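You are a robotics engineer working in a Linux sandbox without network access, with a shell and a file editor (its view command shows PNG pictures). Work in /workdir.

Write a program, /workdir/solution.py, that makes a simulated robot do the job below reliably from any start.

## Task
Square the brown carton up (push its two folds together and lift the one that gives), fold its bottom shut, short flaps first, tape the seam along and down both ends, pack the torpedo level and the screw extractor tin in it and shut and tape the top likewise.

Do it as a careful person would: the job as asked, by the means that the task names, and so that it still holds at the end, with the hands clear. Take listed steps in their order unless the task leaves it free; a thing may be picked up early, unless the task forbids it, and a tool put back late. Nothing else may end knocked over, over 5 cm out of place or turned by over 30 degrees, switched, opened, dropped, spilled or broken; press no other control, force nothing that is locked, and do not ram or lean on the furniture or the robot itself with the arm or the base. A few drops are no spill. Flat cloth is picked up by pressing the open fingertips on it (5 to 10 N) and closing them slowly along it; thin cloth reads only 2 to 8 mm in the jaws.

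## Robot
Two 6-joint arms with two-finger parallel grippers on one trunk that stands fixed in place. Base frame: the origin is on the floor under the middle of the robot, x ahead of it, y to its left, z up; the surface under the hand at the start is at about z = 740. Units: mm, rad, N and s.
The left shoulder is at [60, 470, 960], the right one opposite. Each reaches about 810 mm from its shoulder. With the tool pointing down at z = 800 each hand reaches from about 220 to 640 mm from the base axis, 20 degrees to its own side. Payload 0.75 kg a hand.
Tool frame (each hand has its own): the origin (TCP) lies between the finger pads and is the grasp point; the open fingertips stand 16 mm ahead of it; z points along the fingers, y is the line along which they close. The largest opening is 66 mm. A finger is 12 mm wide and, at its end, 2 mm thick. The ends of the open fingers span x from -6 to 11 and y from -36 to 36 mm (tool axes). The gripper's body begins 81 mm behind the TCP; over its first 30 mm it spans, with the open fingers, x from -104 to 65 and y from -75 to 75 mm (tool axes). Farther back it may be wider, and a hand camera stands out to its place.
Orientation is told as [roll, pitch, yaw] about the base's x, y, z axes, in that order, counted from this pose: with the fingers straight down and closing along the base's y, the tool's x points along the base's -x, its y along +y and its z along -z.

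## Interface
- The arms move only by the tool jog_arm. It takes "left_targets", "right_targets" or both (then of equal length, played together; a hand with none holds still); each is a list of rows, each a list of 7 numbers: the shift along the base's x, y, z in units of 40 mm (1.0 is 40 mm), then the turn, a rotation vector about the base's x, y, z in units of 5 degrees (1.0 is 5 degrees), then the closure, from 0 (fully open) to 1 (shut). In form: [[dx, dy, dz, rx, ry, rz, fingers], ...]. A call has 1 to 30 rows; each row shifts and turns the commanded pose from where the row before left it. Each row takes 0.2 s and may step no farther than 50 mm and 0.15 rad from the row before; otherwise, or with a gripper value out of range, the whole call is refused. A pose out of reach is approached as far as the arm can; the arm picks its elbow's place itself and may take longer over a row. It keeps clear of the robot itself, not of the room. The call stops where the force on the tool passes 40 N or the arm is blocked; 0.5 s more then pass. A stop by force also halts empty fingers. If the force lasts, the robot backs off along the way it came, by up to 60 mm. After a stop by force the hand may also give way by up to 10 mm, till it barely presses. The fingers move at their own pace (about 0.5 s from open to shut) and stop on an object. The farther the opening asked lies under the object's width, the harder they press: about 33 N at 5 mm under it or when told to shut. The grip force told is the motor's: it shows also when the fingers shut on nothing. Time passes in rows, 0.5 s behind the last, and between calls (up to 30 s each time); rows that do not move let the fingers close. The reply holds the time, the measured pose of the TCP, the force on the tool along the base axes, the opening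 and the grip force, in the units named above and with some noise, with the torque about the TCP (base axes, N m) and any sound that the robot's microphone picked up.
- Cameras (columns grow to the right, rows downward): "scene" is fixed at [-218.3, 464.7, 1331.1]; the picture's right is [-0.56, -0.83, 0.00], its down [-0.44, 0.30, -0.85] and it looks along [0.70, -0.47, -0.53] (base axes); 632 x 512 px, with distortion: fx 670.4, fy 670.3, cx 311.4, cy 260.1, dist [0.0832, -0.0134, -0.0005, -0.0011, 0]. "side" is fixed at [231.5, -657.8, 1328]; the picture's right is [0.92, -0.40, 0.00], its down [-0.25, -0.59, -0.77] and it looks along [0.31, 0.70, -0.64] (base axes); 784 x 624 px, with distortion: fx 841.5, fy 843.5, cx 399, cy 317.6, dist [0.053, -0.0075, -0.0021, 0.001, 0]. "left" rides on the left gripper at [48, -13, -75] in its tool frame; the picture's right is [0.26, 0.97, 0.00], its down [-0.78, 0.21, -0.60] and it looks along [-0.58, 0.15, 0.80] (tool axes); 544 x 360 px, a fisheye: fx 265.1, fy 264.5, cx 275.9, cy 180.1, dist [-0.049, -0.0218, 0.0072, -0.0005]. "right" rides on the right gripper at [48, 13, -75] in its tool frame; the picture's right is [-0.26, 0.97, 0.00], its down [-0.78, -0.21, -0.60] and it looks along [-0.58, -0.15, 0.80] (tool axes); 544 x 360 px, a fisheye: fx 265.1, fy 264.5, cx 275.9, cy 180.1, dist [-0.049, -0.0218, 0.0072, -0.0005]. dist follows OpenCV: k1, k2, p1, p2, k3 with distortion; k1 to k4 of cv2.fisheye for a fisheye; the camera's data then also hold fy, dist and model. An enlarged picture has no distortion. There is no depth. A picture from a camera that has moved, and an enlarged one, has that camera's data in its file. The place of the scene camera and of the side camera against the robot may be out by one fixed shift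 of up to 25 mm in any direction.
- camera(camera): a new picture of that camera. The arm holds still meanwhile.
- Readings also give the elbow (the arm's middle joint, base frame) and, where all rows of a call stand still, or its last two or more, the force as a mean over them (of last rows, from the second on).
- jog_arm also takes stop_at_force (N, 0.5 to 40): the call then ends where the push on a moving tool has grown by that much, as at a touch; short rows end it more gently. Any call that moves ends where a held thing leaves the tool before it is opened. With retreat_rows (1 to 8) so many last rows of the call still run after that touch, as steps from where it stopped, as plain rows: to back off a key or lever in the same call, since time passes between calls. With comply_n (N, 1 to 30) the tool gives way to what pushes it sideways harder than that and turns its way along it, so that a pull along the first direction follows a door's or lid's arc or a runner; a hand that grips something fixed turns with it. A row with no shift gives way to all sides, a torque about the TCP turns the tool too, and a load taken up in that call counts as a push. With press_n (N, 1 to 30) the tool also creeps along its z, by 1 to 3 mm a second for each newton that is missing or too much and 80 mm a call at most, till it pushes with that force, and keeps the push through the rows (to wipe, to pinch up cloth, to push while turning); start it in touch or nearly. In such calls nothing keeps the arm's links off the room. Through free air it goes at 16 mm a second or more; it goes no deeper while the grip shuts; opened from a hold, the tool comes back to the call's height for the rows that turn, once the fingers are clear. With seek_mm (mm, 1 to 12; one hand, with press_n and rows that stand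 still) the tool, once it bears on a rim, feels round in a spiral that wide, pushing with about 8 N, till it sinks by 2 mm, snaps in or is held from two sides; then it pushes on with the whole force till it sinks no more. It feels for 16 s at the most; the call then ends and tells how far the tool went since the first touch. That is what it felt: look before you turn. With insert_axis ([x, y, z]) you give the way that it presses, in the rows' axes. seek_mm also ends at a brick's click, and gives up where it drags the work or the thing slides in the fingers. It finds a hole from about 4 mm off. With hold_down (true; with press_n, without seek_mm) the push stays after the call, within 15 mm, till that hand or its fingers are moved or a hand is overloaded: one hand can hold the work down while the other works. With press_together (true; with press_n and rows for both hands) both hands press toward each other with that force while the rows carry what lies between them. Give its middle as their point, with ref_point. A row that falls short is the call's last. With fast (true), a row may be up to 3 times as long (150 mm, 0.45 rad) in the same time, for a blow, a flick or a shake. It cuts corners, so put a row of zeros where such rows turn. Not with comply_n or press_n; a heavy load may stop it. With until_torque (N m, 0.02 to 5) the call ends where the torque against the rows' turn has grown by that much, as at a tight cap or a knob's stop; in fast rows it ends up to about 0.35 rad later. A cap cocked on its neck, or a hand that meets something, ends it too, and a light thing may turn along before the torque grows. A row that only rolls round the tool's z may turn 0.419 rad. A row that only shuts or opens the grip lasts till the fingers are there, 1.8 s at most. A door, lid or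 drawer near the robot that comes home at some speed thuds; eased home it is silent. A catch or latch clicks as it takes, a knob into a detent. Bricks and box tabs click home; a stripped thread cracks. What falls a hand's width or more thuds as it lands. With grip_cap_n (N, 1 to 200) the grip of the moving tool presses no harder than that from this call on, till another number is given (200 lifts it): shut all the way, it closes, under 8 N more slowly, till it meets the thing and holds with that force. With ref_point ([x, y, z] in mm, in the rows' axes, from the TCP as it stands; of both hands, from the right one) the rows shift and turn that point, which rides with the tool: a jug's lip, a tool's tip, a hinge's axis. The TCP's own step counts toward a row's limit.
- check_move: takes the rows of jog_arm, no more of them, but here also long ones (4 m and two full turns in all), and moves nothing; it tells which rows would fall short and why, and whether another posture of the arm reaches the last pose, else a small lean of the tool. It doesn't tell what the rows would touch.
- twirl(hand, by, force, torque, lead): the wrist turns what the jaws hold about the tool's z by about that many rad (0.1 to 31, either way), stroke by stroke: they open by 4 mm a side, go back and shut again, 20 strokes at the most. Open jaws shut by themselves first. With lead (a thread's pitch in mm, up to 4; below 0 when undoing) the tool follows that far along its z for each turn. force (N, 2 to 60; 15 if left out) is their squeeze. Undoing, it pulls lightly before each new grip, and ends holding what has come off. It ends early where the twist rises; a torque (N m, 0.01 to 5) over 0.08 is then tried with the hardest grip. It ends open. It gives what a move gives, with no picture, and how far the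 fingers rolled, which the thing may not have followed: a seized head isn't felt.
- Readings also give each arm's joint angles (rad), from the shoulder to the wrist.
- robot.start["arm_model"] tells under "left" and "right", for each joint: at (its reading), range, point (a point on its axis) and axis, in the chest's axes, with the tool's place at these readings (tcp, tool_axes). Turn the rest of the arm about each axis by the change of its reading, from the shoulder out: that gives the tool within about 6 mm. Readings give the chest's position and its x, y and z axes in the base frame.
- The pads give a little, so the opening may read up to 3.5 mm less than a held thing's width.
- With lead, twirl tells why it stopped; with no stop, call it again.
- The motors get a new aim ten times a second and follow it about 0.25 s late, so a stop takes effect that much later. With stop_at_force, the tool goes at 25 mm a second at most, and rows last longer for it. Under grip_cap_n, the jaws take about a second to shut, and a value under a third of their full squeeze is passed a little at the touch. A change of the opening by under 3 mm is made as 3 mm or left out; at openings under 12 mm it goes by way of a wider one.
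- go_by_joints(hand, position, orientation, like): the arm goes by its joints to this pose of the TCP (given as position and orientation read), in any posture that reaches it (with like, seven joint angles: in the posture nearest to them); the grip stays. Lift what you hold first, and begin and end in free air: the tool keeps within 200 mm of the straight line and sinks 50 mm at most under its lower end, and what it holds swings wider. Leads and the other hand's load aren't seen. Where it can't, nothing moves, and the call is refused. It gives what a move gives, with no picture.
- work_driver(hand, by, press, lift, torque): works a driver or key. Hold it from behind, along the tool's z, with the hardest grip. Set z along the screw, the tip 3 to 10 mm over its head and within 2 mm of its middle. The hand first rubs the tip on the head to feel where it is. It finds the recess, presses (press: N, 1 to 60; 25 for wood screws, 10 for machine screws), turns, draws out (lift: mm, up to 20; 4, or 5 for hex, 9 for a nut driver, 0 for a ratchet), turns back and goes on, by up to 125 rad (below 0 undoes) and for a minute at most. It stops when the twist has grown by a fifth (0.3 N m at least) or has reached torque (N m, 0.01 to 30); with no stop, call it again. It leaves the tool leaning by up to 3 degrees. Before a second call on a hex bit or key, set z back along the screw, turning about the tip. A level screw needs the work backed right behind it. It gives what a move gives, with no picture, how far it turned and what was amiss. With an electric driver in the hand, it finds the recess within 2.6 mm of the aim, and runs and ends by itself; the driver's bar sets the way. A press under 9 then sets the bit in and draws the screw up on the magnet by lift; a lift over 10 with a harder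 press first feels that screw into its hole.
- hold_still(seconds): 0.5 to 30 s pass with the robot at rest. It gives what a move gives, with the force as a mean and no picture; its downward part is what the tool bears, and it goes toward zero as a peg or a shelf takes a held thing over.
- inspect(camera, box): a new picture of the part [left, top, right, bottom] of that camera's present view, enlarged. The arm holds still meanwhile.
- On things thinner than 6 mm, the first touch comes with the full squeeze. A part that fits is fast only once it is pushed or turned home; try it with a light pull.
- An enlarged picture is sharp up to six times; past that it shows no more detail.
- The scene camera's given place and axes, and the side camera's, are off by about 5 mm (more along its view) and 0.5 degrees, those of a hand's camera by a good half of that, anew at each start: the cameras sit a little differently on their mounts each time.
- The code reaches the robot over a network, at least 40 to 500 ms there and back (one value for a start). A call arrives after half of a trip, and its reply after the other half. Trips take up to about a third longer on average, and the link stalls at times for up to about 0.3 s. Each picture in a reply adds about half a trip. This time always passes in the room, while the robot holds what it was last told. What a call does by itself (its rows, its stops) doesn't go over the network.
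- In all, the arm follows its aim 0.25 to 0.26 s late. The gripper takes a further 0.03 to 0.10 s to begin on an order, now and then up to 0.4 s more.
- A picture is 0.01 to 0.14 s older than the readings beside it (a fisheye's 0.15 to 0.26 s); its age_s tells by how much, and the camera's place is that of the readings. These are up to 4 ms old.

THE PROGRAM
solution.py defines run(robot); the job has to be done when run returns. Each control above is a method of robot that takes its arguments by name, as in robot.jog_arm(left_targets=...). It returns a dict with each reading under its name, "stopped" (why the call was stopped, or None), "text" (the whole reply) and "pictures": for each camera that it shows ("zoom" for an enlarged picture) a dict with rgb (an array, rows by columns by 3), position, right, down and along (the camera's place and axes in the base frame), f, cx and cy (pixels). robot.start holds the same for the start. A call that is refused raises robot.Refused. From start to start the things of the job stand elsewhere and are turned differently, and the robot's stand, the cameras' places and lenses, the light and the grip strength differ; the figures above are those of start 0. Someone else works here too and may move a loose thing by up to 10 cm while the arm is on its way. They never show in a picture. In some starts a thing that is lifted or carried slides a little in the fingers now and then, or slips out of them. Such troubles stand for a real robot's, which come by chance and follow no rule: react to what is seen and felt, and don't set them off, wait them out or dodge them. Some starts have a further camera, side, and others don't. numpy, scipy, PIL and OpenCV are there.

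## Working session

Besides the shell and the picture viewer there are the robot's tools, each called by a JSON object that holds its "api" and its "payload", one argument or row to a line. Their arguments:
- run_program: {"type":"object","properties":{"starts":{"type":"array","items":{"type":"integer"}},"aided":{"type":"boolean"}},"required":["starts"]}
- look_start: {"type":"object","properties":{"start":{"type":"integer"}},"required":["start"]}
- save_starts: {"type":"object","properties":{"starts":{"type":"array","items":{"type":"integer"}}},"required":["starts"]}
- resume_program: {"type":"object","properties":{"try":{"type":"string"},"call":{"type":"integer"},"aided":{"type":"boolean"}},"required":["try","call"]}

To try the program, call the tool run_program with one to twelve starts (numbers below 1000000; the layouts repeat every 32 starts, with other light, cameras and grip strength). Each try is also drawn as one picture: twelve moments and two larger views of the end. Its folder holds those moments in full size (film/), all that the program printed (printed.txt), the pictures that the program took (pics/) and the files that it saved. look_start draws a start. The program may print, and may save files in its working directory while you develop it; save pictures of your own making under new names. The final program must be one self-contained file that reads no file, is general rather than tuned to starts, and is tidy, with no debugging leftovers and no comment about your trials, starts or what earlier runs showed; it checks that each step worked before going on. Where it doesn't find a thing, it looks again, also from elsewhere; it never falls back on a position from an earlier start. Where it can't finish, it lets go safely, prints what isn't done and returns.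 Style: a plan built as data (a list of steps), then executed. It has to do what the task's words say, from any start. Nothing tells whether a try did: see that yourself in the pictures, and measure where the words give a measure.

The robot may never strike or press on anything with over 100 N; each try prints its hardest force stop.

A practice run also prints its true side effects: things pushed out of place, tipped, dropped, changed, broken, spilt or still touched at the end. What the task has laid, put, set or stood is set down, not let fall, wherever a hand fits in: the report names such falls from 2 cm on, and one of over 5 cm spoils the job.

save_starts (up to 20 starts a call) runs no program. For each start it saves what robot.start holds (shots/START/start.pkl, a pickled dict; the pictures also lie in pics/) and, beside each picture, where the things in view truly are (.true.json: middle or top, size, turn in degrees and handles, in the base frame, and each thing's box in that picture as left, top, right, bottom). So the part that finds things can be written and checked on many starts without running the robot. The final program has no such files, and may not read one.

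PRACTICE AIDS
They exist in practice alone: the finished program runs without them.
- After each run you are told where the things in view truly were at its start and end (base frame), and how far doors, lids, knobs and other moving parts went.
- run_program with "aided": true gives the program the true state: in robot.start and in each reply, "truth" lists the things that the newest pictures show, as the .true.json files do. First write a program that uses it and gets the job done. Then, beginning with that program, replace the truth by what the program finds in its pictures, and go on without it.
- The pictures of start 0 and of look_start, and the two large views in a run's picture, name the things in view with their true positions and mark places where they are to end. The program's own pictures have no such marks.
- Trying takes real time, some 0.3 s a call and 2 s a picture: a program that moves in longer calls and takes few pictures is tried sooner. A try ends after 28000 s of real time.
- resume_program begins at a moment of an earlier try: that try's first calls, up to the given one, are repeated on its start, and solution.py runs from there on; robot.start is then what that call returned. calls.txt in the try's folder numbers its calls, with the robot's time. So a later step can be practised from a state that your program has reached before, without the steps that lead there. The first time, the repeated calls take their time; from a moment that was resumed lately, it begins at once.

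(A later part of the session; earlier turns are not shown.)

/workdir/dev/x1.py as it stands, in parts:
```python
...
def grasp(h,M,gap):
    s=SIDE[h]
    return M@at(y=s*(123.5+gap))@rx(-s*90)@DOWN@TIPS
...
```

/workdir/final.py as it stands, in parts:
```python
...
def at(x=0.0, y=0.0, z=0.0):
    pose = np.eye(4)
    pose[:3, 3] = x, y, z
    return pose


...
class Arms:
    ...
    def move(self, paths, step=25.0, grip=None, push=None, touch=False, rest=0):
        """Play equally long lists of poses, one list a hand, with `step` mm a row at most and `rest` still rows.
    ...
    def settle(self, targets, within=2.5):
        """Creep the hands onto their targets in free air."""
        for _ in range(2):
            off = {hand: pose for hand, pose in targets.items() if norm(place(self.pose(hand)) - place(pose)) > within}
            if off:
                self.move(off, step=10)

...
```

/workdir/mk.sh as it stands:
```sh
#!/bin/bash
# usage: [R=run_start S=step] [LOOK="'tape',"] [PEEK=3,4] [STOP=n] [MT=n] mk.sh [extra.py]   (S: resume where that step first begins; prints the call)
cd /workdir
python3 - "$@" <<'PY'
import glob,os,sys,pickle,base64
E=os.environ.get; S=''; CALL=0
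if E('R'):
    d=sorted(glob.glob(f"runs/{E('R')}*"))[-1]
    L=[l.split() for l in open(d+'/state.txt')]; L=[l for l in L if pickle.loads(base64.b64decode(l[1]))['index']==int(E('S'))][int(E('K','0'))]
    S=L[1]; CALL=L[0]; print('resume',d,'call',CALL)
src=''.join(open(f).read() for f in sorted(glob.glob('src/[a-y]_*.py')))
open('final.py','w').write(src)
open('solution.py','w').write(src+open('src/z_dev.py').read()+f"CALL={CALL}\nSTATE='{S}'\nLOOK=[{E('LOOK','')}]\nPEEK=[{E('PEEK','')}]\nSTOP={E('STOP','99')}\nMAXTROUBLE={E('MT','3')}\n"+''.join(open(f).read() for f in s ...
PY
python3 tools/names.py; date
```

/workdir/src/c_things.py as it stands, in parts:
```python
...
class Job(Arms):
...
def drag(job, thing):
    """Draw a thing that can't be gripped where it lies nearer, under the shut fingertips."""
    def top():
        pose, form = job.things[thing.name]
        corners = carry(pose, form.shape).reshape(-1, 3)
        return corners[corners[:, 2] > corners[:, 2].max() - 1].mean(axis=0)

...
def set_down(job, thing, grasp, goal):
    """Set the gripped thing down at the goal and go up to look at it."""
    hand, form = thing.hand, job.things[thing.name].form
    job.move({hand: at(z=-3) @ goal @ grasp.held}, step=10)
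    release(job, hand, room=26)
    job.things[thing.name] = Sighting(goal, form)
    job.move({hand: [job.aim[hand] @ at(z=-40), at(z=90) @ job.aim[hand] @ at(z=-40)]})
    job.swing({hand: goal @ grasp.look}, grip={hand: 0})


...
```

```bash
cd /workdir && grep -h "set_down:3 " runs/084*/log.txt | awk '{$1="";$3="";print}' | sed 's/.*set_down:3//' | sort | cut -c1-70 | paste - - | head -30; grep -h "put_back:6 " runs/084*/log.txt | sed 's/.*put_back:6//' | cut -c1-70 | paste - -
```

```text
  | l(340 335 764) e(0 0 3) F(3 0 4) w21	  | l(340 335 765) e(0 0 4) F(2 -1 4) w21
  | l(459 108 773) e(-3 1 10) F(3 -2 2) w52	  | l(506 173 777) e(0 1 11) F(2 -2 3) w53
  | l(507 204 774) e(0 -2 8) F(-13 6 4) w22	  | l(516 161 771) e(0 -2 10) F(4 -1 2) w52
  | l(536 403 763) e(-4 -2 2) F(1 -1 5) w21	  | l(537 335 766) e(-3 0 5) F(3 -2 12) w51
  | l(537 335 767) e(-3 0 6) F(4 -1 2) w52	  | l(538 336 763) e(-2 1 2) F(3 0 10) w52
  | l(538 338 764) e(-2 3 3) F(2 -2 6) w51	  | l(538 407 762) e(-2 2 1) F(4 -1 6) w21
  | l(538 407 765) e(-2 2 4) F(-4 -1 11) w21	  | l(538 407 765) e(-2 2 4) F(6 -2 14) w22
  | l(539 333 770) e(-1 -2 9) F(3 0 2) w52	  | l(539 336 770) e(-1 1 9) F(2 -2 1) w52
  | l(539 405 764) e(-1 0 3) F(3 0 7) w21	  | l(539 405 766) e(-1 0 5) F(0 1 6) w21
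  | l(540 403 770) e(0 -2 9) F(5 -1 17) w22	  | l(540 403 772) e(0 -2 11) F(3 -1 4) w22
  | l(541 335 772) e(1 0 11) F(2 -1 2) w52	  | l(541 335 772) e(1 0 11) F(5 -2 3) w52
  | l(542 335 768) e(2 0 7) F(3 -2 2) w52	  | l(542 335 772) e(2 0 11) F(3 -1 2) w52
  | l(551 206 773) e(-1 -1 12) F(3 -1 2) w52	  | l(558 219 773) e(1 -1 12) F(4 -3 2) w52
  | r(267 -654 768) e(0 0 4) F(-1 2 22) w22	  | r(417 -537 770) e(2 0 6) F(2 -1 4) w22
  | r(423 -428 768) e(2 1 4) F(3 1 4) w22	  | r(434 -525 769) e(2 -1 5) F(2 1 5) w22
  | r(469 -595 768) e(-1 0 4) F(4 0 1) w22	  | r(470 -595 767) e(0 0 3) F(3 0 8) w22
  | r(470 -595 769) e(0 0 5) F(8 0 12) w22	  | r(470 -595 770) e(0 0 6) F(-2 0 2) w22
  | r(470 -596 768) e(0 -1 4) F(-10 3 8) w22	  | r(471 -594 767) e(1 1 3) F(5 1 8) w22
  | r(471 -595 767) e(1 0 3) F(5 0 4) w22	  | r(471 -595 770) e(1 0 6) F(3 -2 3) w22
  | r(472 -593 770) e(2 2 6) F(4 -2 0) w22	  | r(472 -593 777) e(2 2 13) F(-4 2 25) w22
  | r(472 -594 772) e(2 1 8) F(1 3 14) w22	  | r(489 -458 768) e(0 1 4) F(2 -1 4) w22
  | r(493 -580 767) e(1 0 3) F(-12 2 4) w22	  | r(504 -477 768) e(1 0 4) F(4 0 4) w22
  | r(576 -544 767) e(-1 0 3) F(4 1 5) w22	
 #177 | r(472 -596 768) e(2 -1 3) F(-8 4 12) w22	 #357 | r(474 -595 770) e(4 0 5) F(-3 4 9) w22
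 #190 | r(472 -597 769) e(2 -2 4) F(-10 4 12) w22	 #365 | r(471 -597 768) e(1 -2 3) F(-10 3 13) w22
 #225 | r(471 -596 769) e(1 -1 4) F(-10 2 11) w22	 #294 | r(470 -598 769) e(0 -3 4) F(-9 5 10) w22
 #468 | r(470 -597 766) e(0 -2 1) F(-9 4 9) w22	 #193 | r(470 -596 767) e(0 -1 2) F(-1 2 7) w22
 #371 | r(473 -596 769) e(3 -1 4) F(-9 3 6) w22	 #250 | r(470 -596 771) e(0 -1 6) F(-11 4 14) w22
 #419 | r(471 -596 766) e(1 -1 1) F(-8 5 6) w22	 #493 | r(473 -598 772) e(3 -3 7) F(-10 5 15) w22
 #197 | r(472 -597 767) e(2 -2 2) F(-9 4 12) w22	 #374 | r(470 -596 768) e(0 -1 3) F(-8 7 9) w22
 #204 | r(473 -597 769) e(3 -2 4) F(-11 4 11) w22	 #394 | r(471 -597 767) e(1 -2 2) F(-10 6 10) w22
 #187 | r(474 -597 774) e(4 -2 9) F(-13 5 19) w22	 #366 | r(472 -597 769) e(2 -2 4) F(-8 5 8) w22
```

```bash
cd /workdir && python3 - <<'E'
import sys; sys.path.insert(0,'tools'); from sub import sub
s=open('src/c_things.py').read()
s=s.replace('def top():','def summit():').replace('top()','summit()')
open('src/c_things.py','w').write(s)
sub('c_things.py','''    job.move({hand: at(z=-3) @ goal @ grasp.held}, step=10)
''','''    job.move({hand: at(z=-3) @ goal @ grasp.held}, step=10)
    if job.reply[hand + "_force"][2] < 8:  # the table does not bear it yet
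        job.settle({hand: at(z=-3) @ goal @ grasp.held}, within=8)
''')
E
MT=6 ./mk.sh
```

```text
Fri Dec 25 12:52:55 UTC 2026
```

{"api": "run_program", "payload": {
  "starts": [1,2,4,6,8,9,11,13,15,16,17,18],
  "aided": true
}}

```text
start 1: the program ran to its end; ended at 735 s after 389 calls; force stops 0; side effects: none; picture: runs/087_start1/film.png
truly, at the start (base frame, mm): brown carton middle [370.0, -115.0, 742.0], turned -90.0 degrees; torpedo level middle [346.0, 59.0, 759.0], turned 152.0 degrees; brown carton inside top [325.0, -115.0, 828.0], turned -90.0 degrees; screw extractor tin middle [469.0, 207.0, 755.0], turned -39.0 degrees; brown carton back wall middle [370.0, -285.0, 752.0], turned to 178.0 degrees (shut 90.0, open 0.0); brown carton back bottom flap middle [276.0, -285.0, 752.0], turned to 0.0 degrees (shut 90.0, open 0.0); brown carton right wall middle [370.0, -320.0, 745.0], turned to 2.0 degrees (shut 90.0, open 0.0); brown carton left wall middle [370.0, -80.0, 749.0], turned to 2.0 degrees (shut 90.0, open 0.0); brown carton right bottom flap middle [280.0, -320.0, 745.0], turned to -0.0 degrees (shut 90.0, open 0.0); brown carton back top flap middle [464.0, -285.0, 752.0], turned to 0.0 degrees (shut 90.0, open 0.0); brown carton left bottom flap middle [280.0, -80.0, 749.0], turned to 0.0 degrees (shut 90.0, open 0.0); brown carton front bottom flap middle [276.0, -115.0, 742.0], turned to 0.0 degrees (shut 90.0, open 0.0); brown carton right top flap middle [460.0, -320.0, 745.0], turned to -0.0 degrees (shut 90.0, open 0.0); brown carton left top flap middle [460.0, -80.0, 749.0], turned to 0.0 degrees (shut 90.0, open 0.0); brown carton front top flap middle [464.0, -115.0, 742.0], turned to 0.0 degrees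 (shut 90.0, open 0.0); red tape gun middle [414.0, -563.0, 769.0], turned 5.0 degrees
truly, at the end (base frame, mm): brown carton middle [446.0, -40.0, 792.0], turned -28.0 degrees; torpedo level middle [408.0, -86.0, 766.0], turned 153.0 degrees; brown carton inside top [406.0, -116.0, 748.0], turned -28.0 degrees; screw extractor tin middle [377.0, -139.0, 762.0], turned -28.0 degrees; brown carton back top flap middle [382.0, -153.0, 843.0], turned to 90.1 degrees (shut 90.0, open 0.0); brown carton back wall middle [362.0, -191.0, 792.0], turned to 88.8 degrees (shut 90.0, open 0.0); brown carton right top flap middle [474.0, -151.0, 839.0], turned to 90.0 degrees (shut 90.0, open 0.0); brown carton right wall middle [512.0, -172.0, 792.0], turned to 91.2 degrees (shut 90.0, open 0.0); brown carton left top flap middle [334.0, -80.0, 839.0], turned to 90.0 degrees (shut 90.0, open 0.0); brown carton front top flap middle [426.0, -78.0, 843.0], turned to 90.3 degrees (shut 90.0, open 0.0); brown carton back bottom flap middle [382.0, -153.0, 742.0], turned to 90.0 degrees (shut 90.0, open 0.0); red tape gun middle [411.0, -566.0, 769.0], turned 4.0 degrees; brown carton left wall middle [296.0, -59.0, 792.0], turned to 91.2 degrees (shut 90.0, open 0.0); brown carton left bottom flap middle [334.0, -80.0, 745.0], turned to 89.8 degrees (shut 90.0, open 0.0); brown carton front bottom flap middle [426.0, -78.0, 742.0], turned to 90.0 degrees (shut 90.0, open 0.0)
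truly, parts that move: brown carton back wall turns from 90 (shut) to 0 (open) degrees: 178 at the start, 45 to 178 on the way, 88.8 at the end; brown carton back bottom flap turns from 90 (shut) to 0 (open) degrees: 0 at the start, -0.7 to 90.3 on the way, 90 at the end; brown carton right wall turns from 90 (shut) to 0 (open) degrees: 2 at the start, 2 to 135 on the way, 91.2 at the end; brown carton left wall turns from 90 (shut) to 0 (open) degrees: 2 at the start, 2 to 135 on the way, 91.2 at the end; brown carton right bottom flap turns from 90 (shut) to 0 (open) degrees: -0 at the start, -0 to 160.5 on the way, 89.8 at the end; brown carton back top flap turns from 90 (shut) to 0 (open) degrees: 0 at the start, -1.5 to 90.3 on the way, 90.1 at the end; brown carton left bottom flap turns from 90 (shut) to 0 (open) degrees: 0 at the start, 0 to 132.9 on the way, 89.8 at the end; brown carton front bottom flap turns from 90 (shut) to 0 (open) degrees: 0 at the start, -0.1 to 90.3 on the way, 90 at the end

start 2: the program ran to its end; ended at 1048 s after 491 calls; force stops 0; side effects: none; picture: runs/087_start2/film.png
truly, at the start (base frame, mm): torpedo level middle [447.0, 177.0, 759.0], turned 58.0 degrees; brown carton inside top [434.0, -94.0, 828.0], turned -93.0 degrees; screw extractor tin middle [581.0, 135.0, 755.0], turned -61.0 degrees; brown carton front bottom flap middle [385.0, -92.0, 742.0], turned to 0.0 degrees (shut 90.0, open 0.0); brown carton left bottom flap middle [390.0, -57.0, 749.0], turned to 0.0 degrees (shut 90.0, open 0.0); brown carton back bottom flap middle [377.0, -262.0, 752.0], turned to 0.0 degrees (shut 90.0, open 0.0); brown carton right bottom flap middle [379.0, -297.0, 745.0], turned to -0.0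 degrees (shut 90.0, open 0.0); brown carton left wall middle [480.0, -61.0, 749.0], turned to 2.0 degrees (shut 90.0, open 0.0); brown carton back wall middle [470.0, -266.0, 752.0], turned to 178.0 degrees (shut 90.0, open 0.0); brown carton right wall middle [469.0, -301.0, 745.0], turned to 2.0 degrees (shut 90.0, open 0.0); brown carton left top flap middle [570.0, -66.0, 749.0], turned to 0.0 degrees (shut 90.0, open 0.0); brown carton front top flap middle [572.0, -101.0, 742.0], turned to 0.0 degrees (shut 90.0, open 0.0); brown carton back top flap middle [564.0, -271.0, 752.0], turned to 0.0 degrees (shut 90.0, open 0.0); brown carton right top flap middle [558.0, -306.0, 745.0], turned to -0.0 degrees (shut 90.0, open 0.0)
truly, at the end (base frame, mm): brown carton middle [455.0, -36.0, 792.0], turned -26.0 degrees; torpedo level middle [410.0, -79.0, 766.0], turned -25.0 degrees; screw extractor tin middle [385.0, -133.0, 761.0], turned -27.0 degrees; brown carton back top flap middle [395.0, -152.0, 843.0], turned to 90.1 degrees (shut 90.0, open 0.0); brown carton back wall middle [376.0, -191.0, 792.0], turned to 88.7 degrees (shut 90.0, open 0.0); brown carton right top flap middle [487.0, -147.0, 839.0], turned to 90.0 degrees (shut 90.0, open 0.0); brown carton left top flap middle [344.0, -80.0, 839.0], turned to 90.0 degrees (shut 90.0, open 0.0); brown carton front top flap middle [437.0, -75.0, 843.0], turned to 90.3 degrees (shut 90.0, open 0.0); brown carton right wall middle [525.0, -167.0, 792.0], turned to 91.3 degrees (shut 90.0, open 0.0); brown carton back bottom flap middle [395.0, -152.0, 742.0], turned to 90.0 degrees (shut 90.0, open 0.0); brown carton right bottom flap middle [487.0, -147.0, 745.0], turned to 89.8 degrees (shut 90.0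, open 0.0); red tape gun middle [531.0, -483.0, 769.0], turned -12.0 degrees; brown carton left wall middle [306.0, -61.0, 792.0], turned to 91.3 degrees (shut 90.0, open 0.0); brown carton front bottom flap middle [437.0, -75.0, 742.0], turned to 90.0 degrees (shut 90.0, open 0.0)
truly, parts that move: brown carton front bottom flap turns from 90 (shut) to 0 (open) degrees: 0 at the start, 0 to 90.3 on the way, 90 at the end; brown carton left bottom flap turns from 90 (shut) to 0 (open) degrees: 0 at the start, 0 to 127.8 on the way, 89.7 at the end; brown carton back bottom flap turns from 90 (shut) to 0 (open) degrees: 0 at the start, 0 to 90.3 on the way, 90 at the end; brown carton right bottom flap turns from 90 (shut) to 0 (open) degrees: -0 at the start, -0 to 161.7 on the way, 89.8 at the end; brown carton left wall turns from 90 (shut) to 0 (open) degrees: 2 at the start, 2 to 135 on the way, 91.3 at the end; brown carton back wall turns from 90 (shut) to 0 (open) degrees: 178 at the start, 45 to 178 on the way, 88.7 at the end; brown carton right wall turns from 90 (shut) to 0 (open) degrees: 2 at the start, 2 to 135 on the way, 91.3 at the end; brown carton left top flap turns from 90 (shut) to 0 (open) degrees: 0 at the start, 0 to 125.3 on the way, 90 at the end

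start 4: the program ran to its end; ended at 816 s after 434 calls; force stops 0; side effects: none; picture: runs/087_start4/film.png
truly, at the start (base frame, mm): brown carton middle [389.0, -195.0, 742.0], turned -93.0 degrees; torpedo level middle [278.0, 67.0, 759.0], turned -41.0 degrees; brown carton inside top [344.0, -193.0, 828.0], turned -93.0 degrees; screw extractor tin middle [540.0, 95.0, 755.0], turned 148.0 degrees; brown carton back wall middle [380.0, -365.0, 752.0], turned to 178.0 degrees (shut 90.0, open 0.0); brown carton left wall middle [391.0, -160.0, 749.0], turned to 2.0 degrees (shut 90.0, open 0.0); brown carton back top flap middle [474.0, -369.0, 752.0], turned to 0.0 degrees (shut 90.0, open 0.0); brown carton front top flap middle [483.0, -200.0, 742.0], turned to 0.0 degrees (shut 90.0, open 0.0); brown carton left top flap middle [481.0, -164.0, 749.0], turned to 0.0 degrees (shut 90.0, open 0.0); brown carton back bottom flap middle [287.0, -360.0, 752.0], turned to 0.0 degrees (shut 90.0, open 0.0); brown carton front bottom flap middle [295.0, -190.0, 742.0], turned to 0.0 degrees (shut 90.0, open 0.0); brown carton left bottom flap middle [301.0, -155.0, 749.0], turned to 0.0 degrees (shut 90.0, open 0.0); red tape gun middle [481.0, -548.0, 769.0], turned -13.0 degrees; leaflet middle [799.0, -223.0, 873.0], turned -92.0 degrees
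truly, at the end (base frame, mm): brown carton middle [450.0, -33.0, 792.0], turned -26.0 degrees; torpedo level middle [410.0, -78.0, 766.0], turned -25.0 degrees; brown carton inside top [412.0, -111.0, 748.0], turned -26.0 degrees; screw extractor tin middle [382.0, -130.0, 762.0], turned 153.0 degrees; brown carton back top flap middle [389.0, -149.0, 843.0], turned to 90.1 degrees (shut 90.0, open 0.0); brown carton back wall middle [370.0, -188.0, 792.0], turned to 88.9 degrees (shut 90.0, open 0.0); brown carton right top flap middle [481.0, -144.0, 839.0], turned to 90.0 degrees (shut 90.0, open 0.0); brown carton left top flap middle [339.0, -77.0, 839.0], turned to 90.0 degrees (shut 90.0, open 0.0); brown carton front top flap middle [431.0, -72.0, 843.0], turned to 90.3 degrees (shut 90.0, open 0.0); brown carton right wall middle [519.0, -164.0, 792.0], turned to 91.1 degrees (shut 90.0, open 0.0); brown carton right bottom flap middle [481.0, -144.0, 745.0], turned to 89.8 degrees (shut 90.0, open 0.0); brown carton left wall middle [300.0, -57.0, 792.0], turned to 91.1 degrees (shut 90.0, open 0.0); red tape gun middle [484.0, -550.0, 769.0], turned -13.0 degrees; brown carton left bottom flap middle [339.0, -77.0, 745.0], turned to 89.8 degrees (shut 90.0, open 0.0); brown carton front bottom flap middle [431.0, -72.0, 742.0], turned to 90.0 degrees (shut 90.0, open 0.0)
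truly, parts that move: brown carton back wall turns from 90 (shut) to 0 (open) degrees: 178 at the start, 45 to 178 on the way, 88.9 at the end; brown carton left wall turns from 90 (shut) to 0 (open) degrees: 2 at the start, 2 to 135 on the way, 91.1 at the end; brown carton back top flap turns from 90 (shut) to 0 (open) degrees: 0 at the start, -2.3 to 90.3 on the way, 90.1 at the end; brown carton front top flap turns from 90 (shut) to 0 (open) degrees: 0 at the start, -1.5 to 90.3 on the way, 90.3 at the end; brown carton left top flap turns from 90 (shut) to 0 (open) degrees: 0 at the start, 0 to 126.8 on the way, 90 at the end; brown carton back bottom flap turns from 90 (shut) to 0 (open) degrees: 0 at the start, 0 to 90.3 on the way, 90 at the end; brown carton front bottom flap turns from 90 (shut) to 0 (open) degrees: 0 at the start, 0 to 90.3 on the way, 90 at the end; brown carton left bottom flap turns from 90 (shut) to 0 (open) degrees: 0 at the start, 0 to 127.2 on the way, 89.8 at the end

start 6: the program ran to its end; ended at 889 s after 416 calls; force stops 0; side effects: none; picture: runs/087_start6/film.png
truly, at the start (base frame, mm): brown carton middle [461.0, -243.0, 742.0], turned -67.0 degrees; torpedo level middle [358.0, -20.0, 759.0], turned 170.0 degrees; brown carton inside top [420.0, -261.0, 828.0], turned -67.0 degrees; screw extractor tin middle [429.0, 136.0, 755.0], turned -157.0 degrees; brown carton left bottom flap middle [365.0, -246.0, 749.0], turned to 0.0 degrees (shut 90.0, open 0.0); brown carton front bottom flap middle [375.0, -280.0, 742.0], turned to 0.0 degrees (shut 90.0, open 0.0); brown carton left wall middle [448.0, -211.0, 749.0], turned to 2.0 degrees (shut 90.0, open 0.0); brown carton back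 bottom flap middle [440.0, -436.0, 752.0], turned to 0.0 degrees (shut 90.0, open 0.0); brown carton back wall middle [527.0, -400.0, 752.0], turned to 178.0 degrees (shut 90.0, open 0.0); brown carton right bottom flap middle [458.0, -467.0, 745.0], turned to -0.0 degrees (shut 90.0, open 0.0); brown carton left top flap middle [531.0, -176.0, 749.0], turned to 0.0 degrees (shut 90.0, open 0.0); brown carton front top flap middle [548.0, -207.0, 742.0], turned to 0.0 degrees (shut 90.0, open 0.0); brown carton right wall middle [541.0, -433.0, 745.0], turned to 2.0 degrees (shut 90.0, open 0.0); brown carton back top flap middle [614.0, -364.0, 752.0], turned to 0.0 degrees (shut 90.0, open 0.0); brown carton right top flap middle [624.0, -398.0, 745.0], turned to -0.0 degrees (shut 90.0, open 0.0); red tape gun middle [423.0, -650.0, 769.0], turned 19.0 degrees
truly, at the end (base frame, mm): brown carton middle [446.0, -35.0, 792.0], turned -26.0 degrees; torpedo level middle [403.0, -77.0, 766.0], turned 153.0 degrees; brown carton inside top [408.0, -113.0, 748.0], turned -26.0 degrees; screw extractor tin middle [375.0, -135.0, 761.0], turned 154.0 degrees; brown carton back top flap middle [387.0, -151.0, 843.0], turned to 90.1 degrees (shut 90.0, open 0.0); brown carton back wall middle [368.0, -190.0, 792.0], turned to 89.3 degrees (shut 90.0, open 0.0); brown carton right top flap middle [478.0, -147.0, 839.0], turned to 90.1 degrees (shut 90.0, open 0.0); brown carton left top flap middle [336.0, -78.0, 839.0], turned to 90.0 degrees (shut 90.0, open 0.0); brown carton front top flap middle [427.0, -74.0, 843.0], turned to 90.3 degrees (shut 90.0, open 0.0); brown carton right wall middle [516.0, -166.0, 792.0], turned to 90.7 degrees (shut 90.0, open 0.0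); brown carton back bottom flap middle [387.0, -151.0, 742.0], turned to 90.0 degrees (shut 90.0, open 0.0); brown carton right bottom flap middle [478.0, -147.0, 745.0], turned to 89.8 degrees (shut 90.0, open 0.0); brown carton left wall middle [298.0, -59.0, 792.0], turned to 90.7 degrees (shut 90.0, open 0.0); brown carton left bottom flap middle [336.0, -78.0, 745.0], turned to 89.8 degrees (shut 90.0, open 0.0); brown carton front bottom flap middle [427.0, -74.0, 742.0], turned to 90.0 degrees (shut 90.0, open 0.0); red tape gun middle [426.0, -651.0, 769.0], turned 20.0 degrees
truly, parts that move: brown carton left bottom flap turns from 90 (shut) to 0 (open) degrees: 0 at the start, 0 to 128.6 on the way, 89.8 at the end; brown carton front bottom flap turns from 90 (shut) to 0 (open) degrees: 0 at the start, -0.6 to 90.4 on the way, 90 at the end; brown carton left wall turns from 90 (shut) to 0 (open) degrees: 2 at the start, 2 to 135 on the way, 90.7 at the end; brown carton back bottom flap turns from 90 (shut) to 0 (open) degrees: 0 at the start, -0.4 to 90.4 on the way, 90 at the end; brown carton back wall turns from 90 (shut) to 0 (open) degrees: 178 at the start, 45 to 178 on the way, 89.3 at the end; brown carton right bottom flap turns from 90 (shut) to 0 (open) degrees: -0 at the start, -0 to 161.7 on the way, 89.8 at the end; brown carton left top flap turns from 90 (shut) to 0 (open) degrees: 0 at the start, 0 to 125.3 on the way, 90 at the end; brown carton front top flap turns from 90 (shut) to 0 (open) degrees: 0 at the start, -1.8 to 90.3 on the way, 90.3 at the end

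start 8: the program ran to its end; ended at 860 s after 430 calls; force stops 0; side effects: none; picture: runs/087_start8/film.png
truly, at the start (base frame, mm): brown carton middle [455.0, -105.0, 742.0], turned -94.0 degrees; torpedo level middle [411.0, 160.0, 759.0], turned 34.0 degrees; brown carton inside top [411.0, -102.0, 828.0], turned -94.0 degrees; screw extractor tin middle [650.0, 223.0, 755.0], turned 102.0 degrees; brown carton back bottom flap middle [351.0, -269.0, 752.0], turned to 0.0 degrees (shut 90.0, open 0.0); brown carton front bottom flap middle [362.0, -99.0, 742.0], turned to 0.0 degrees (shut 90.0, open 0.0); brown carton back wall middle [445.0, -275.0, 752.0], turned to 178.0 degrees (shut 90.0, open 0.0); brown carton left bottom flap middle [368.0, -64.0, 749.0], turned to 0.0 degrees (shut 90.0, open 0.0); brown carton left wall middle [458.0, -70.0, 749.0], turned to 2.0 degrees (shut 90.0, open 0.0); brown carton right bottom flap middle [353.0, -304.0, 745.0], turned to -0.0 degrees (shut 90.0, open 0.0); brown carton right wall middle [442.0, -310.0, 745.0], turned to 2.0 degrees (shut 90.0, open 0.0); brown carton back top flap middle [538.0, -281.0, 752.0], turned to 0.0 degrees (shut 90.0, open 0.0); brown carton front top flap middle [549.0, -111.0, 742.0], turned to 0.0 degrees (shut 90.0, open 0.0); brown carton left top flap middle [547.0, -76.0, 749.0], turned to 0.0 degrees (shut 90.0, open 0.0); brown carton right top flap middle [532.0, -315.0, 745.0], turned to -0.0 degrees (shut 90.0, open 0.0); red tape gun middle [478.0, -534.0, 769.0], turned -1.0 degrees
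truly, at the end (base frame, mm): brown carton middle [448.0, -34.0, 792.0], turned -27.0 degrees; torpedo level middle [403.0, -79.0, 766.0], turned -27.0 degrees; brown carton inside top [409.0, -111.0, 748.0], turned -27.0 degrees; screw extractor tin middle [375.0, -130.0, 761.0], turned 153.0 degrees; brown carton back top flap middle [385.0, -149.0, 843.0], turned to 90.1 degrees (shut 90.0, open 0.0); brown carton back wall middle [366.0, -187.0, 792.0], turned to 88.8 degrees (shut 90.0, open 0.0); brown carton right top flap middle [477.0, -145.0, 839.0], turned to 90.0 degrees (shut 90.0, open 0.0); brown carton left top flap middle [336.0, -76.0, 839.0], turned to 90.0 degrees (shut 90.0, open 0.0); brown carton right wall middle [515.0, -166.0, 792.0], turned to 91.2 degrees (shut 90.0, open 0.0); brown carton front top flap middle [428.0, -73.0, 843.0], turned to 90.3 degrees (shut 90.0, open 0.0); brown carton back bottom flap middle [385.0, -149.0, 742.0], turned to 90.0 degrees (shut 90.0, open 0.0); brown carton right bottom flap middle [477.0, -145.0, 745.0], turned to 89.8 degrees (shut 90.0, open 0.0); red tape gun middle [481.0, -535.0, 769.0], turned -1.0 degrees; brown carton left wall middle [298.0, -55.0, 792.0], turned to 91.2 degrees (shut 90.0, open 0.0); brown carton left bottom flap middle [336.0, -76.0, 745.0], turned to 89.7 degrees (shut 90.0, open 0.0); brown carton front bottom flap middle [428.0, -73.0, 742.0], turned to 90.0 degrees (shut 90.0, open 0.0)
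truly, parts that move: brown carton back bottom flap turns from 90 (shut) to 0 (open) degrees: 0 at the start, 0 to 90.3 on the way, 90 at the end; brown carton front bottom flap turns from 90 (shut) to 0 (open) degrees: 0 at the start, 0 to 90.3 on the way, 90 at the end; brown carton back wall turns from 90 (shut) to 0 (open) degrees: 178 at the start, 45 to 178 on the way, 88.8 at the end; brown carton left bottom flap turns from 90 (shut) to 0 (open) degrees: 0 at the start, 0 to 132.8 on the way, 89.7 at the end; brown carton left wall turns from 90 (shut) to 0 (open) degrees: 2 at the start, 2 to 135 on the way, 91.2 at the end; brown carton right bottom flap turns from 90 (shut) to 0 (open) degrees: -0 at the start, -0 to 159.5 on the way, 89.8 at the end; brown carton right wall turns from 90 (shut) to 0 (open) degrees: 2 at the start, 2 to 135 on the way, 91.2 at the end; brown carton back top flap turns from 90 (shut) to 0 (open) degrees: 0 at the start, -1 to 90.3 on the way, 90.1 at the end

start 9: the program ran to its end; ended at 917 s after 410 calls; force stops 0; side effects: none; picture: runs/087_start9/film.png
truly, at the start (base frame, mm): brown carton middle [475.0, -65.0, 742.0], turned -75.0 degrees; torpedo level middle [426.0, 240.0, 759.0], turned -152.0 degrees; brown carton inside top [432.0, -77.0, 828.0], turned -75.0 degrees; screw extractor tin middle [624.0, 194.0, 755.0], turned 46.0 degrees; brown carton left bottom flap middle [379.0, -54.0, 749.0], turned to 0.0 degrees (shut 90.0, open 0.0); brown carton front bottom flap middle [385.0, -89.0, 742.0], turned to 0.0 degrees (shut 90.0, open 0.0); brown carton left wall middle [466.0, -31.0, 749.0], turned to 2.0 degrees (shut 90.0, open 0.0); brown carton back bottom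 flap middle [428.0, -253.0, 752.0], turned to 0.0 degrees (shut 90.0, open 0.0); brown carton back wall middle [518.0, -230.0, 752.0], turned to 178.0 degrees (shut 90.0, open 0.0); brown carton left top flap middle [553.0, -8.0, 749.0], turned to 0.0 degrees (shut 90.0, open 0.0); brown carton front top flap middle [566.0, -41.0, 742.0], turned to 0.0 degrees (shut 90.0, open 0.0)
truly, at the end (base frame, mm): brown carton middle [445.0, -33.0, 792.0], turned -26.0 degrees; torpedo level middle [406.0, -80.0, 766.0], turned 155.0 degrees; brown carton inside top [407.0, -111.0, 748.0], turned -26.0 degrees; screw extractor tin middle [380.0, -138.0, 762.0], turned -25.0 degrees; brown carton back top flap middle [389.0, -151.0, 843.0], turned to 90.1 degrees (shut 90.0, open 0.0); brown carton back wall middle [370.0, -189.0, 792.0], turned to 90.6 degrees (shut 90.0, open 0.0); brown carton left top flap middle [337.0, -76.0, 839.0], turned to 90.0 degrees (shut 90.0, open 0.0); brown carton front top flap middle [426.0, -72.0, 843.0], turned to 90.3 degrees (shut 90.0, open 0.0); red tape gun middle [499.0, -482.0, 769.0], turned 27.0 degrees; brown carton back bottom flap middle [389.0, -151.0, 742.0], turned to 90.0 degrees (shut 90.0, open 0.0); brown carton left wall middle [298.0, -57.0, 792.0], turned to 89.4 degrees (shut 90.0, open 0.0); brown carton left bottom flap middle [337.0, -76.0, 745.0], turned to 89.8 degrees (shut 90.0, open 0.0); brown carton front bottom flap middle [426.0, -72.0, 742.0], turned to 90.0 degrees (shut 90.0, open 0.0)
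truly, parts that move: brown carton left bottom flap turns from 90 (shut) to 0 (open) degrees: 0 at the start, 0 to 132.8 on the way, 89.8 at the end; brown carton front bottom flap turns from 90 (shut) to 0 (open) degrees: 0 at the start, 0 to 90.4 on the way, 90 at the end; brown carton left wall turns from 90 (shut) to 0 (open) degrees: 2 at the start, 2 to 135 on the way, 89.4 at the end; brown carton back bottom flap turns from 90 (shut) to 0 (open) degrees: 0 at the start, 0 to 90.4 on the way, 90 at the end; brown carton back wall turns from 90 (shut) to 0 (open) degrees: 178 at the start, 45 to 178 on the way, 90.6 at the end; brown carton left top flap turns from 90 (shut) to 0 (open) degrees: 0 at the start, 0 to 126.6 on the way, 90 at the end; brown carton front top flap turns from 90 (shut) to 0 (open) degrees: 0 at the start, -1.4 to 90.4 on the way, 90.3 at the end; brown carton back top flap turns from 90 (shut) to 0 (open) degrees: -0 at the start, -1.7 to 90.4 on the way, 90.1 at the end

start 11: the program ran to its end; ended at 829 s after 383 calls; force stops 0; side effects: none; picture: runs/087_start11/film.png
truly, at the start (base frame, mm): brown carton middle [433.0, -107.0, 742.0], turned -90.0 degrees; torpedo level middle [401.0, 202.0, 759.0], turned -78.0 degrees; brown carton inside top [389.0, -107.0, 828.0], turned -90.0 degrees; screw extractor tin middle [536.0, 162.0, 755.0], turned 58.0 degrees; brown carton front bottom flap middle [339.0, -107.0, 742.0], turned to 0.0 degrees (shut 90.0, open 0.0); brown carton left bottom flap middle [343.0, -72.0, 749.0], turned to 0.0 degrees (shut 90.0, open 0.0); brown carton back bottom flap middle [340.0, -277.0, 752.0], turned to 0.0 degrees (shut 90.0, open 0.0); brown carton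 left wall middle [433.0, -72.0, 749.0], turned to 2.0 degrees (shut 90.0, open 0.0); brown carton back wall middle [433.0, -277.0, 752.0], turned to 178.0 degrees (shut 90.0, open 0.0); brown carton right bottom flap middle [344.0, -312.0, 745.0], turned to -0.0 degrees (shut 90.0, open 0.0); brown carton right wall middle [434.0, -312.0, 745.0], turned to 2.0 degrees (shut 90.0, open 0.0); brown carton left top flap middle [523.0, -72.0, 749.0], turned to 0.0 degrees (shut 90.0, open 0.0); brown carton front top flap middle [527.0, -107.0, 742.0], turned to 0.0 degrees (shut 90.0, open 0.0); brown carton back top flap middle [527.0, -277.0, 752.0], turned to 0.0 degrees (shut 90.0, open 0.0); brown carton right top flap middle [523.0, -312.0, 745.0], turned to -0.0 degrees (shut 90.0, open 0.0)
truly, at the end (base frame, mm): brown carton middle [433.0, -107.0, 742.0], turned -90.0 degrees; torpedo level middle [401.0, 202.0, 759.0], turned -78.0 degrees; brown carton inside top [389.0, -107.0, 828.0], turned -90.0 degrees; screw extractor tin middle [658.0, 82.0, 755.0], turned 48.0 degrees; brown carton back bottom flap middle [340.0, -277.0, 752.0], turned to 0.0 degrees (shut 90.0, open 0.0); brown carton right bottom flap middle [344.0, -312.0, 745.0], turned to -0.0 degrees (shut 90.0, open 0.0); brown carton back wall middle [433.0, -277.0, 752.0], turned to 178.0 degrees (shut 90.0, open 0.0); brown carton right wall middle [434.0, -312.0, 745.0], turned to 2.0 degrees (shut 90.0, open 0.0); brown carton back top flap middle [527.0, -277.0, 752.0], turned to 0.0 degrees (shut 90.0, open 0.0); brown carton right top flap middle [523.0, -312.0, 745.0], turned to -0.0 degrees (shut 90.0, open 0.0); brown carton front bottom flap middle [339.0, -107.0, 742.0],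 turned to 0.0 degrees (shut 90.0, open 0.0); brown carton left bottom flap middle [343.0, -72.0, 749.0], turned to 0.0 degrees (shut 90.0, open 0.0); red tape gun middle [518.0, -564.0, 769.0], turned 12.0 degrees; brown carton left wall middle [433.0, -72.0, 749.0], turned to 2.0 degrees (shut 90.0, open 0.0); brown carton front top flap middle [527.0, -107.0, 742.0], turned to 0.0 degrees (shut 90.0, open 0.0); brown carton left top flap middle [523.0, -72.0, 749.0], turned to 0.0 degrees (shut 90.0, open 0.0)
truly, parts that move: brown carton front bottom flap turns from 90 (shut) to 0 (open) degrees: 0 at the start, 0 to 0 on the way, 0 at the end; brown carton left bottom flap turns from 90 (shut) to 0 (open) degrees: 0 at the start, 0 to 0 on the way, 0 at the end; brown carton back bottom flap turns from 90 (shut) to 0 (open) degrees: 0 at the start, 0 to 0 on the way, 0 at the end; brown carton left wall turns from 90 (shut) to 0 (open) degrees: 2 at the start, 2 to 2 on the way, 2 at the end; brown carton back wall turns from 90 (shut) to 0 (open) degrees: 178 at the start, 178 to 178 on the way, 178 at the end; brown carton right bottom flap turns from 90 (shut) to 0 (open) degrees: -0 at the start, -0 to -0 on the way, -0 at the end; brown carton right wall turns from 90 (shut) to 0 (open) degrees: 2 at the start, 2 to 2 on the way, 2 at the end; brown carton left top flap turns from 90 (shut) to 0 (open) degrees: 0 at the start, 0 to 0 on the way, 0 at the end

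start 13: the program ran to its end; ended at 807 s after 368 calls; force stops 1, the hardest at 44 N; side effects: none; picture: runs/087_start13/film.png
truly, at the start (base frame, mm): brown carton middle [435.0, -73.0, 742.0], turned -100.0 degrees; torpedo level middle [413.0, 282.0, 759.0], turned 121.0 degrees; brown carton inside top [391.0, -65.0, 828.0], turned -100.0 degrees; screw extractor tin middle [592.0, 241.0, 755.0], turned -158.0 degrees; brown carton front bottom flap middle [342.0, -57.0, 742.0], turned to 0.0 degrees (shut 90.0, open 0.0); brown carton left bottom flap middle [352.0, -23.0, 749.0], turned to 0.0 degrees (shut 90.0, open 0.0); brown carton back bottom flap middle [314.0, -225.0, 752.0], turned to 0.0 degrees (shut 90.0, open 0.0); brown carton left wall middle [441.0, -38.0, 749.0], turned to 2.0 degrees (shut 90.0, open 0.0); brown carton back wall middle [406.0, -240.0, 752.0], turned to 178.0 degrees (shut 90.0, open 0.0); brown carton right bottom flap middle [312.0, -260.0, 745.0], turned to -0.0 degrees (shut 90.0, open 0.0); brown carton right wall middle [401.0, -275.0, 745.0], turned to 2.0 degrees (shut 90.0, open 0.0); brown carton left top flap middle [529.0, -53.0, 749.0], turned to 0.0 degrees (shut 90.0, open 0.0); brown carton front top flap middle [527.0, -88.0, 742.0], turned to 0.0 degrees (shut 90.0, open 0.0); brown carton back top flap middle [499.0, -256.0, 752.0], turned to 0.0 degrees (shut 90.0, open 0.0); brown carton right top flap middle [489.0, -290.0, 745.0], turned to -0.0 degrees (shut 90.0, open 0.0)
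truly, at the end (base frame, mm): brown carton middle [491.0, -10.0, 792.0], turned -94.0 degrees; torpedo level middle [433.0, 5.0, 766.0], turned 87.0 degrees; screw extractor tin middle [369.0, 12.0, 762.0], turned 88.0 degrees; brown carton right top flap middle [396.0, -129.0, 882.0], turned to 0.0 degrees (shut 90.0, open 0.0); brown carton left top flap middle [411.0, 114.0, 882.0], turned to -0.0 degrees (shut 90.0, open 0.0); brown carton right wall middle [396.0, -129.0, 792.0], turned to 88.1 degrees (shut 90.0, open 0.0); brown carton left wall middle [411.0, 114.0, 792.0], turned to 88.1 degrees (shut 90.0, open 0.0); brown carton back top flap middle [317.0, -5.0, 886.0], turned to -0.0 degrees (shut 90.0, open 0.0); brown carton front top flap middle [492.0, -10.0, 886.0], turned to -1.2 degrees (shut 90.0, open 0.0); brown carton right bottom flap middle [397.0, -86.0, 745.0], turned to 89.8 degrees (shut 90.0, open 0.0); brown carton left bottom flap middle [410.0, 71.0, 745.0], turned to 89.8 degrees (shut 90.0, open 0.0); red tape gun middle [516.0, -569.0, 769.0], turned 12.0 degrees; brown carton back wall middle [317.0, -5.0, 792.0], turned to 91.9 degrees (shut 90.0, open 0.0); brown carton back bottom flap middle [360.0, -8.0, 742.0], turned to 90.1 degrees (shut 90.0, open 0.0); brown carton front bottom flap middle [447.0, -8.0, 742.0], turned to 90.1 degrees (shut 90.0, open 0.0)
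truly, parts that move: brown carton front bottom flap turns from 90 (shut) to 0 (open) degrees: 0 at the start, 0 to 90.3 on the way, 90.1 at the end; brown carton left bottom flap turns from 90 (shut) to 0 (open) degrees: 0 at the start, 0 to 133.5 on the way, 89.8 at the end; brown carton back bottom flap turns from 90 (shut) to 0 (open) degrees: 0 at the start, 0 to 90.3 on the way, 90.1 at the end; brown carton left wall turns from 90 (shut) to 0 (open) degrees: 2 at the start, 2 to 135 on the way, 88.1 at the end; brown carton back wall turns from 90 (shut) to 0 (open) degrees: 178 at the start, 45 to 178 on the way, 91.9 at the end; brown carton right bottom flap turns from 90 (shut) to 0 (open) degrees: -0 at the start, -0 to 159.6 on the way, 89.8 at the end; brown carton right wall turns from 90 (shut) to 0 (open) degrees: 2 at the start, 2 to 135 on the way, 88.1 at the end; brown carton left top flap turns from 90 (shut) to 0 (open) degrees: 0 at the start, 0 to 0 on the way, -0 at the end

start 15: the program ran to its end; ended at 506 s after 254 calls; force stops 2, the hardest at 42 N; side effects: none; picture: runs/087_start15/film.png
truly, at the start (base frame, mm): brown carton middle [480.0, -161.0, 742.0], turned -78.0 degrees; torpedo level middle [297.0, 48.0, 759.0], turned 172.0 degrees; brown carton inside top [437.0, -170.0, 828.0], turned -78.0 degrees; screw extractor tin middle [582.0, 81.0, 755.0], turned -74.0 degrees; brown carton left bottom flap middle [385.0, -145.0, 749.0], turned to 0.0 degrees (shut 90.0, open 0.0); brown carton front bottom flap middle [388.0, -180.0, 742.0], turned to 0.0 degrees (shut 90.0, open 0.0); brown carton left wall middle [473.0, -126.0, 749.0], turned to 2.0 degrees (shut 90.0, open 0.0);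 brown carton back bottom flap middle [424.0, -346.0, 752.0], turned to 0.0 degrees (shut 90.0, open 0.0); brown carton back wall middle [516.0, -327.0, 752.0], turned to 178.0 degrees (shut 90.0, open 0.0); brown carton right bottom flap middle [435.0, -380.0, 745.0], turned to -0.0 degrees (shut 90.0, open 0.0); brown carton left top flap middle [561.0, -107.0, 749.0], turned to 0.0 degrees (shut 90.0, open 0.0); brown carton front top flap middle [572.0, -141.0, 742.0], turned to 0.0 degrees (shut 90.0, open 0.0); brown carton right wall middle [523.0, -361.0, 745.0], turned to 2.0 degrees (shut 90.0, open 0.0); brown carton back top flap middle [608.0, -307.0, 752.0], turned to 0.0 degrees (shut 90.0, open 0.0); brown carton right top flap middle [611.0, -342.0, 745.0], turned to -0.0 degrees (shut 90.0, open 0.0)
truly, at the end (base frame, mm): brown carton middle [247.0, -127.0, 876.0], turned -110.0 degrees; torpedo level middle [343.0, 338.0, 759.0], turned -180.0 degrees; brown carton inside top [328.0, -158.0, 921.0], turned -110.0 degrees; screw extractor tin middle [543.0, 337.0, 755.0], turned 0.0 degrees; brown carton back bottom flap middle [410.0, -183.0, 970.0], turned to 2.4 degrees (shut 90.0, open 0.0); brown carton right bottom flap middle [301.0, -229.0, 924.0], turned to 89.1 degrees (shut 90.0, open 0.0); brown carton right wall middle [287.0, -270.0, 876.0], turned to 91.5 degrees (shut 90.0, open 0.0); brown carton back wall middle [412.0, -184.0, 876.0], turned to 88.5 degrees (shut 90.0, open 0.0); brown carton front bottom flap middle [247.0, -127.0, 970.0], turned to -0.3 degrees (shut 90.0, open 0.0); brown carton left bottom flap middle [359.0, -80.0, 938.0], turned to 70.7 degrees (shut 90.0, open 0.0); brown carton right top flap middle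 [287.0, -270.0, 787.0], turned to -0.0 degrees (shut 90.0, open 0.0); brown carton back top flap middle [412.0, -184.0, 783.0], turned to -0.3 degrees (shut 90.0, open 0.0); brown carton left wall middle [372.0, -41.0, 876.0], turned to 91.5 degrees (shut 90.0, open 0.0); brown carton front top flap middle [247.0, -127.0, 783.0], turned to 0.1 degrees (shut 90.0, open 0.0); brown carton left top flap middle [372.0, -41.0, 787.0], turned to 0.0 degrees (shut 90.0, open 0.0); red tape gun middle [521.0, -565.0, 769.0], turned 12.0 degrees
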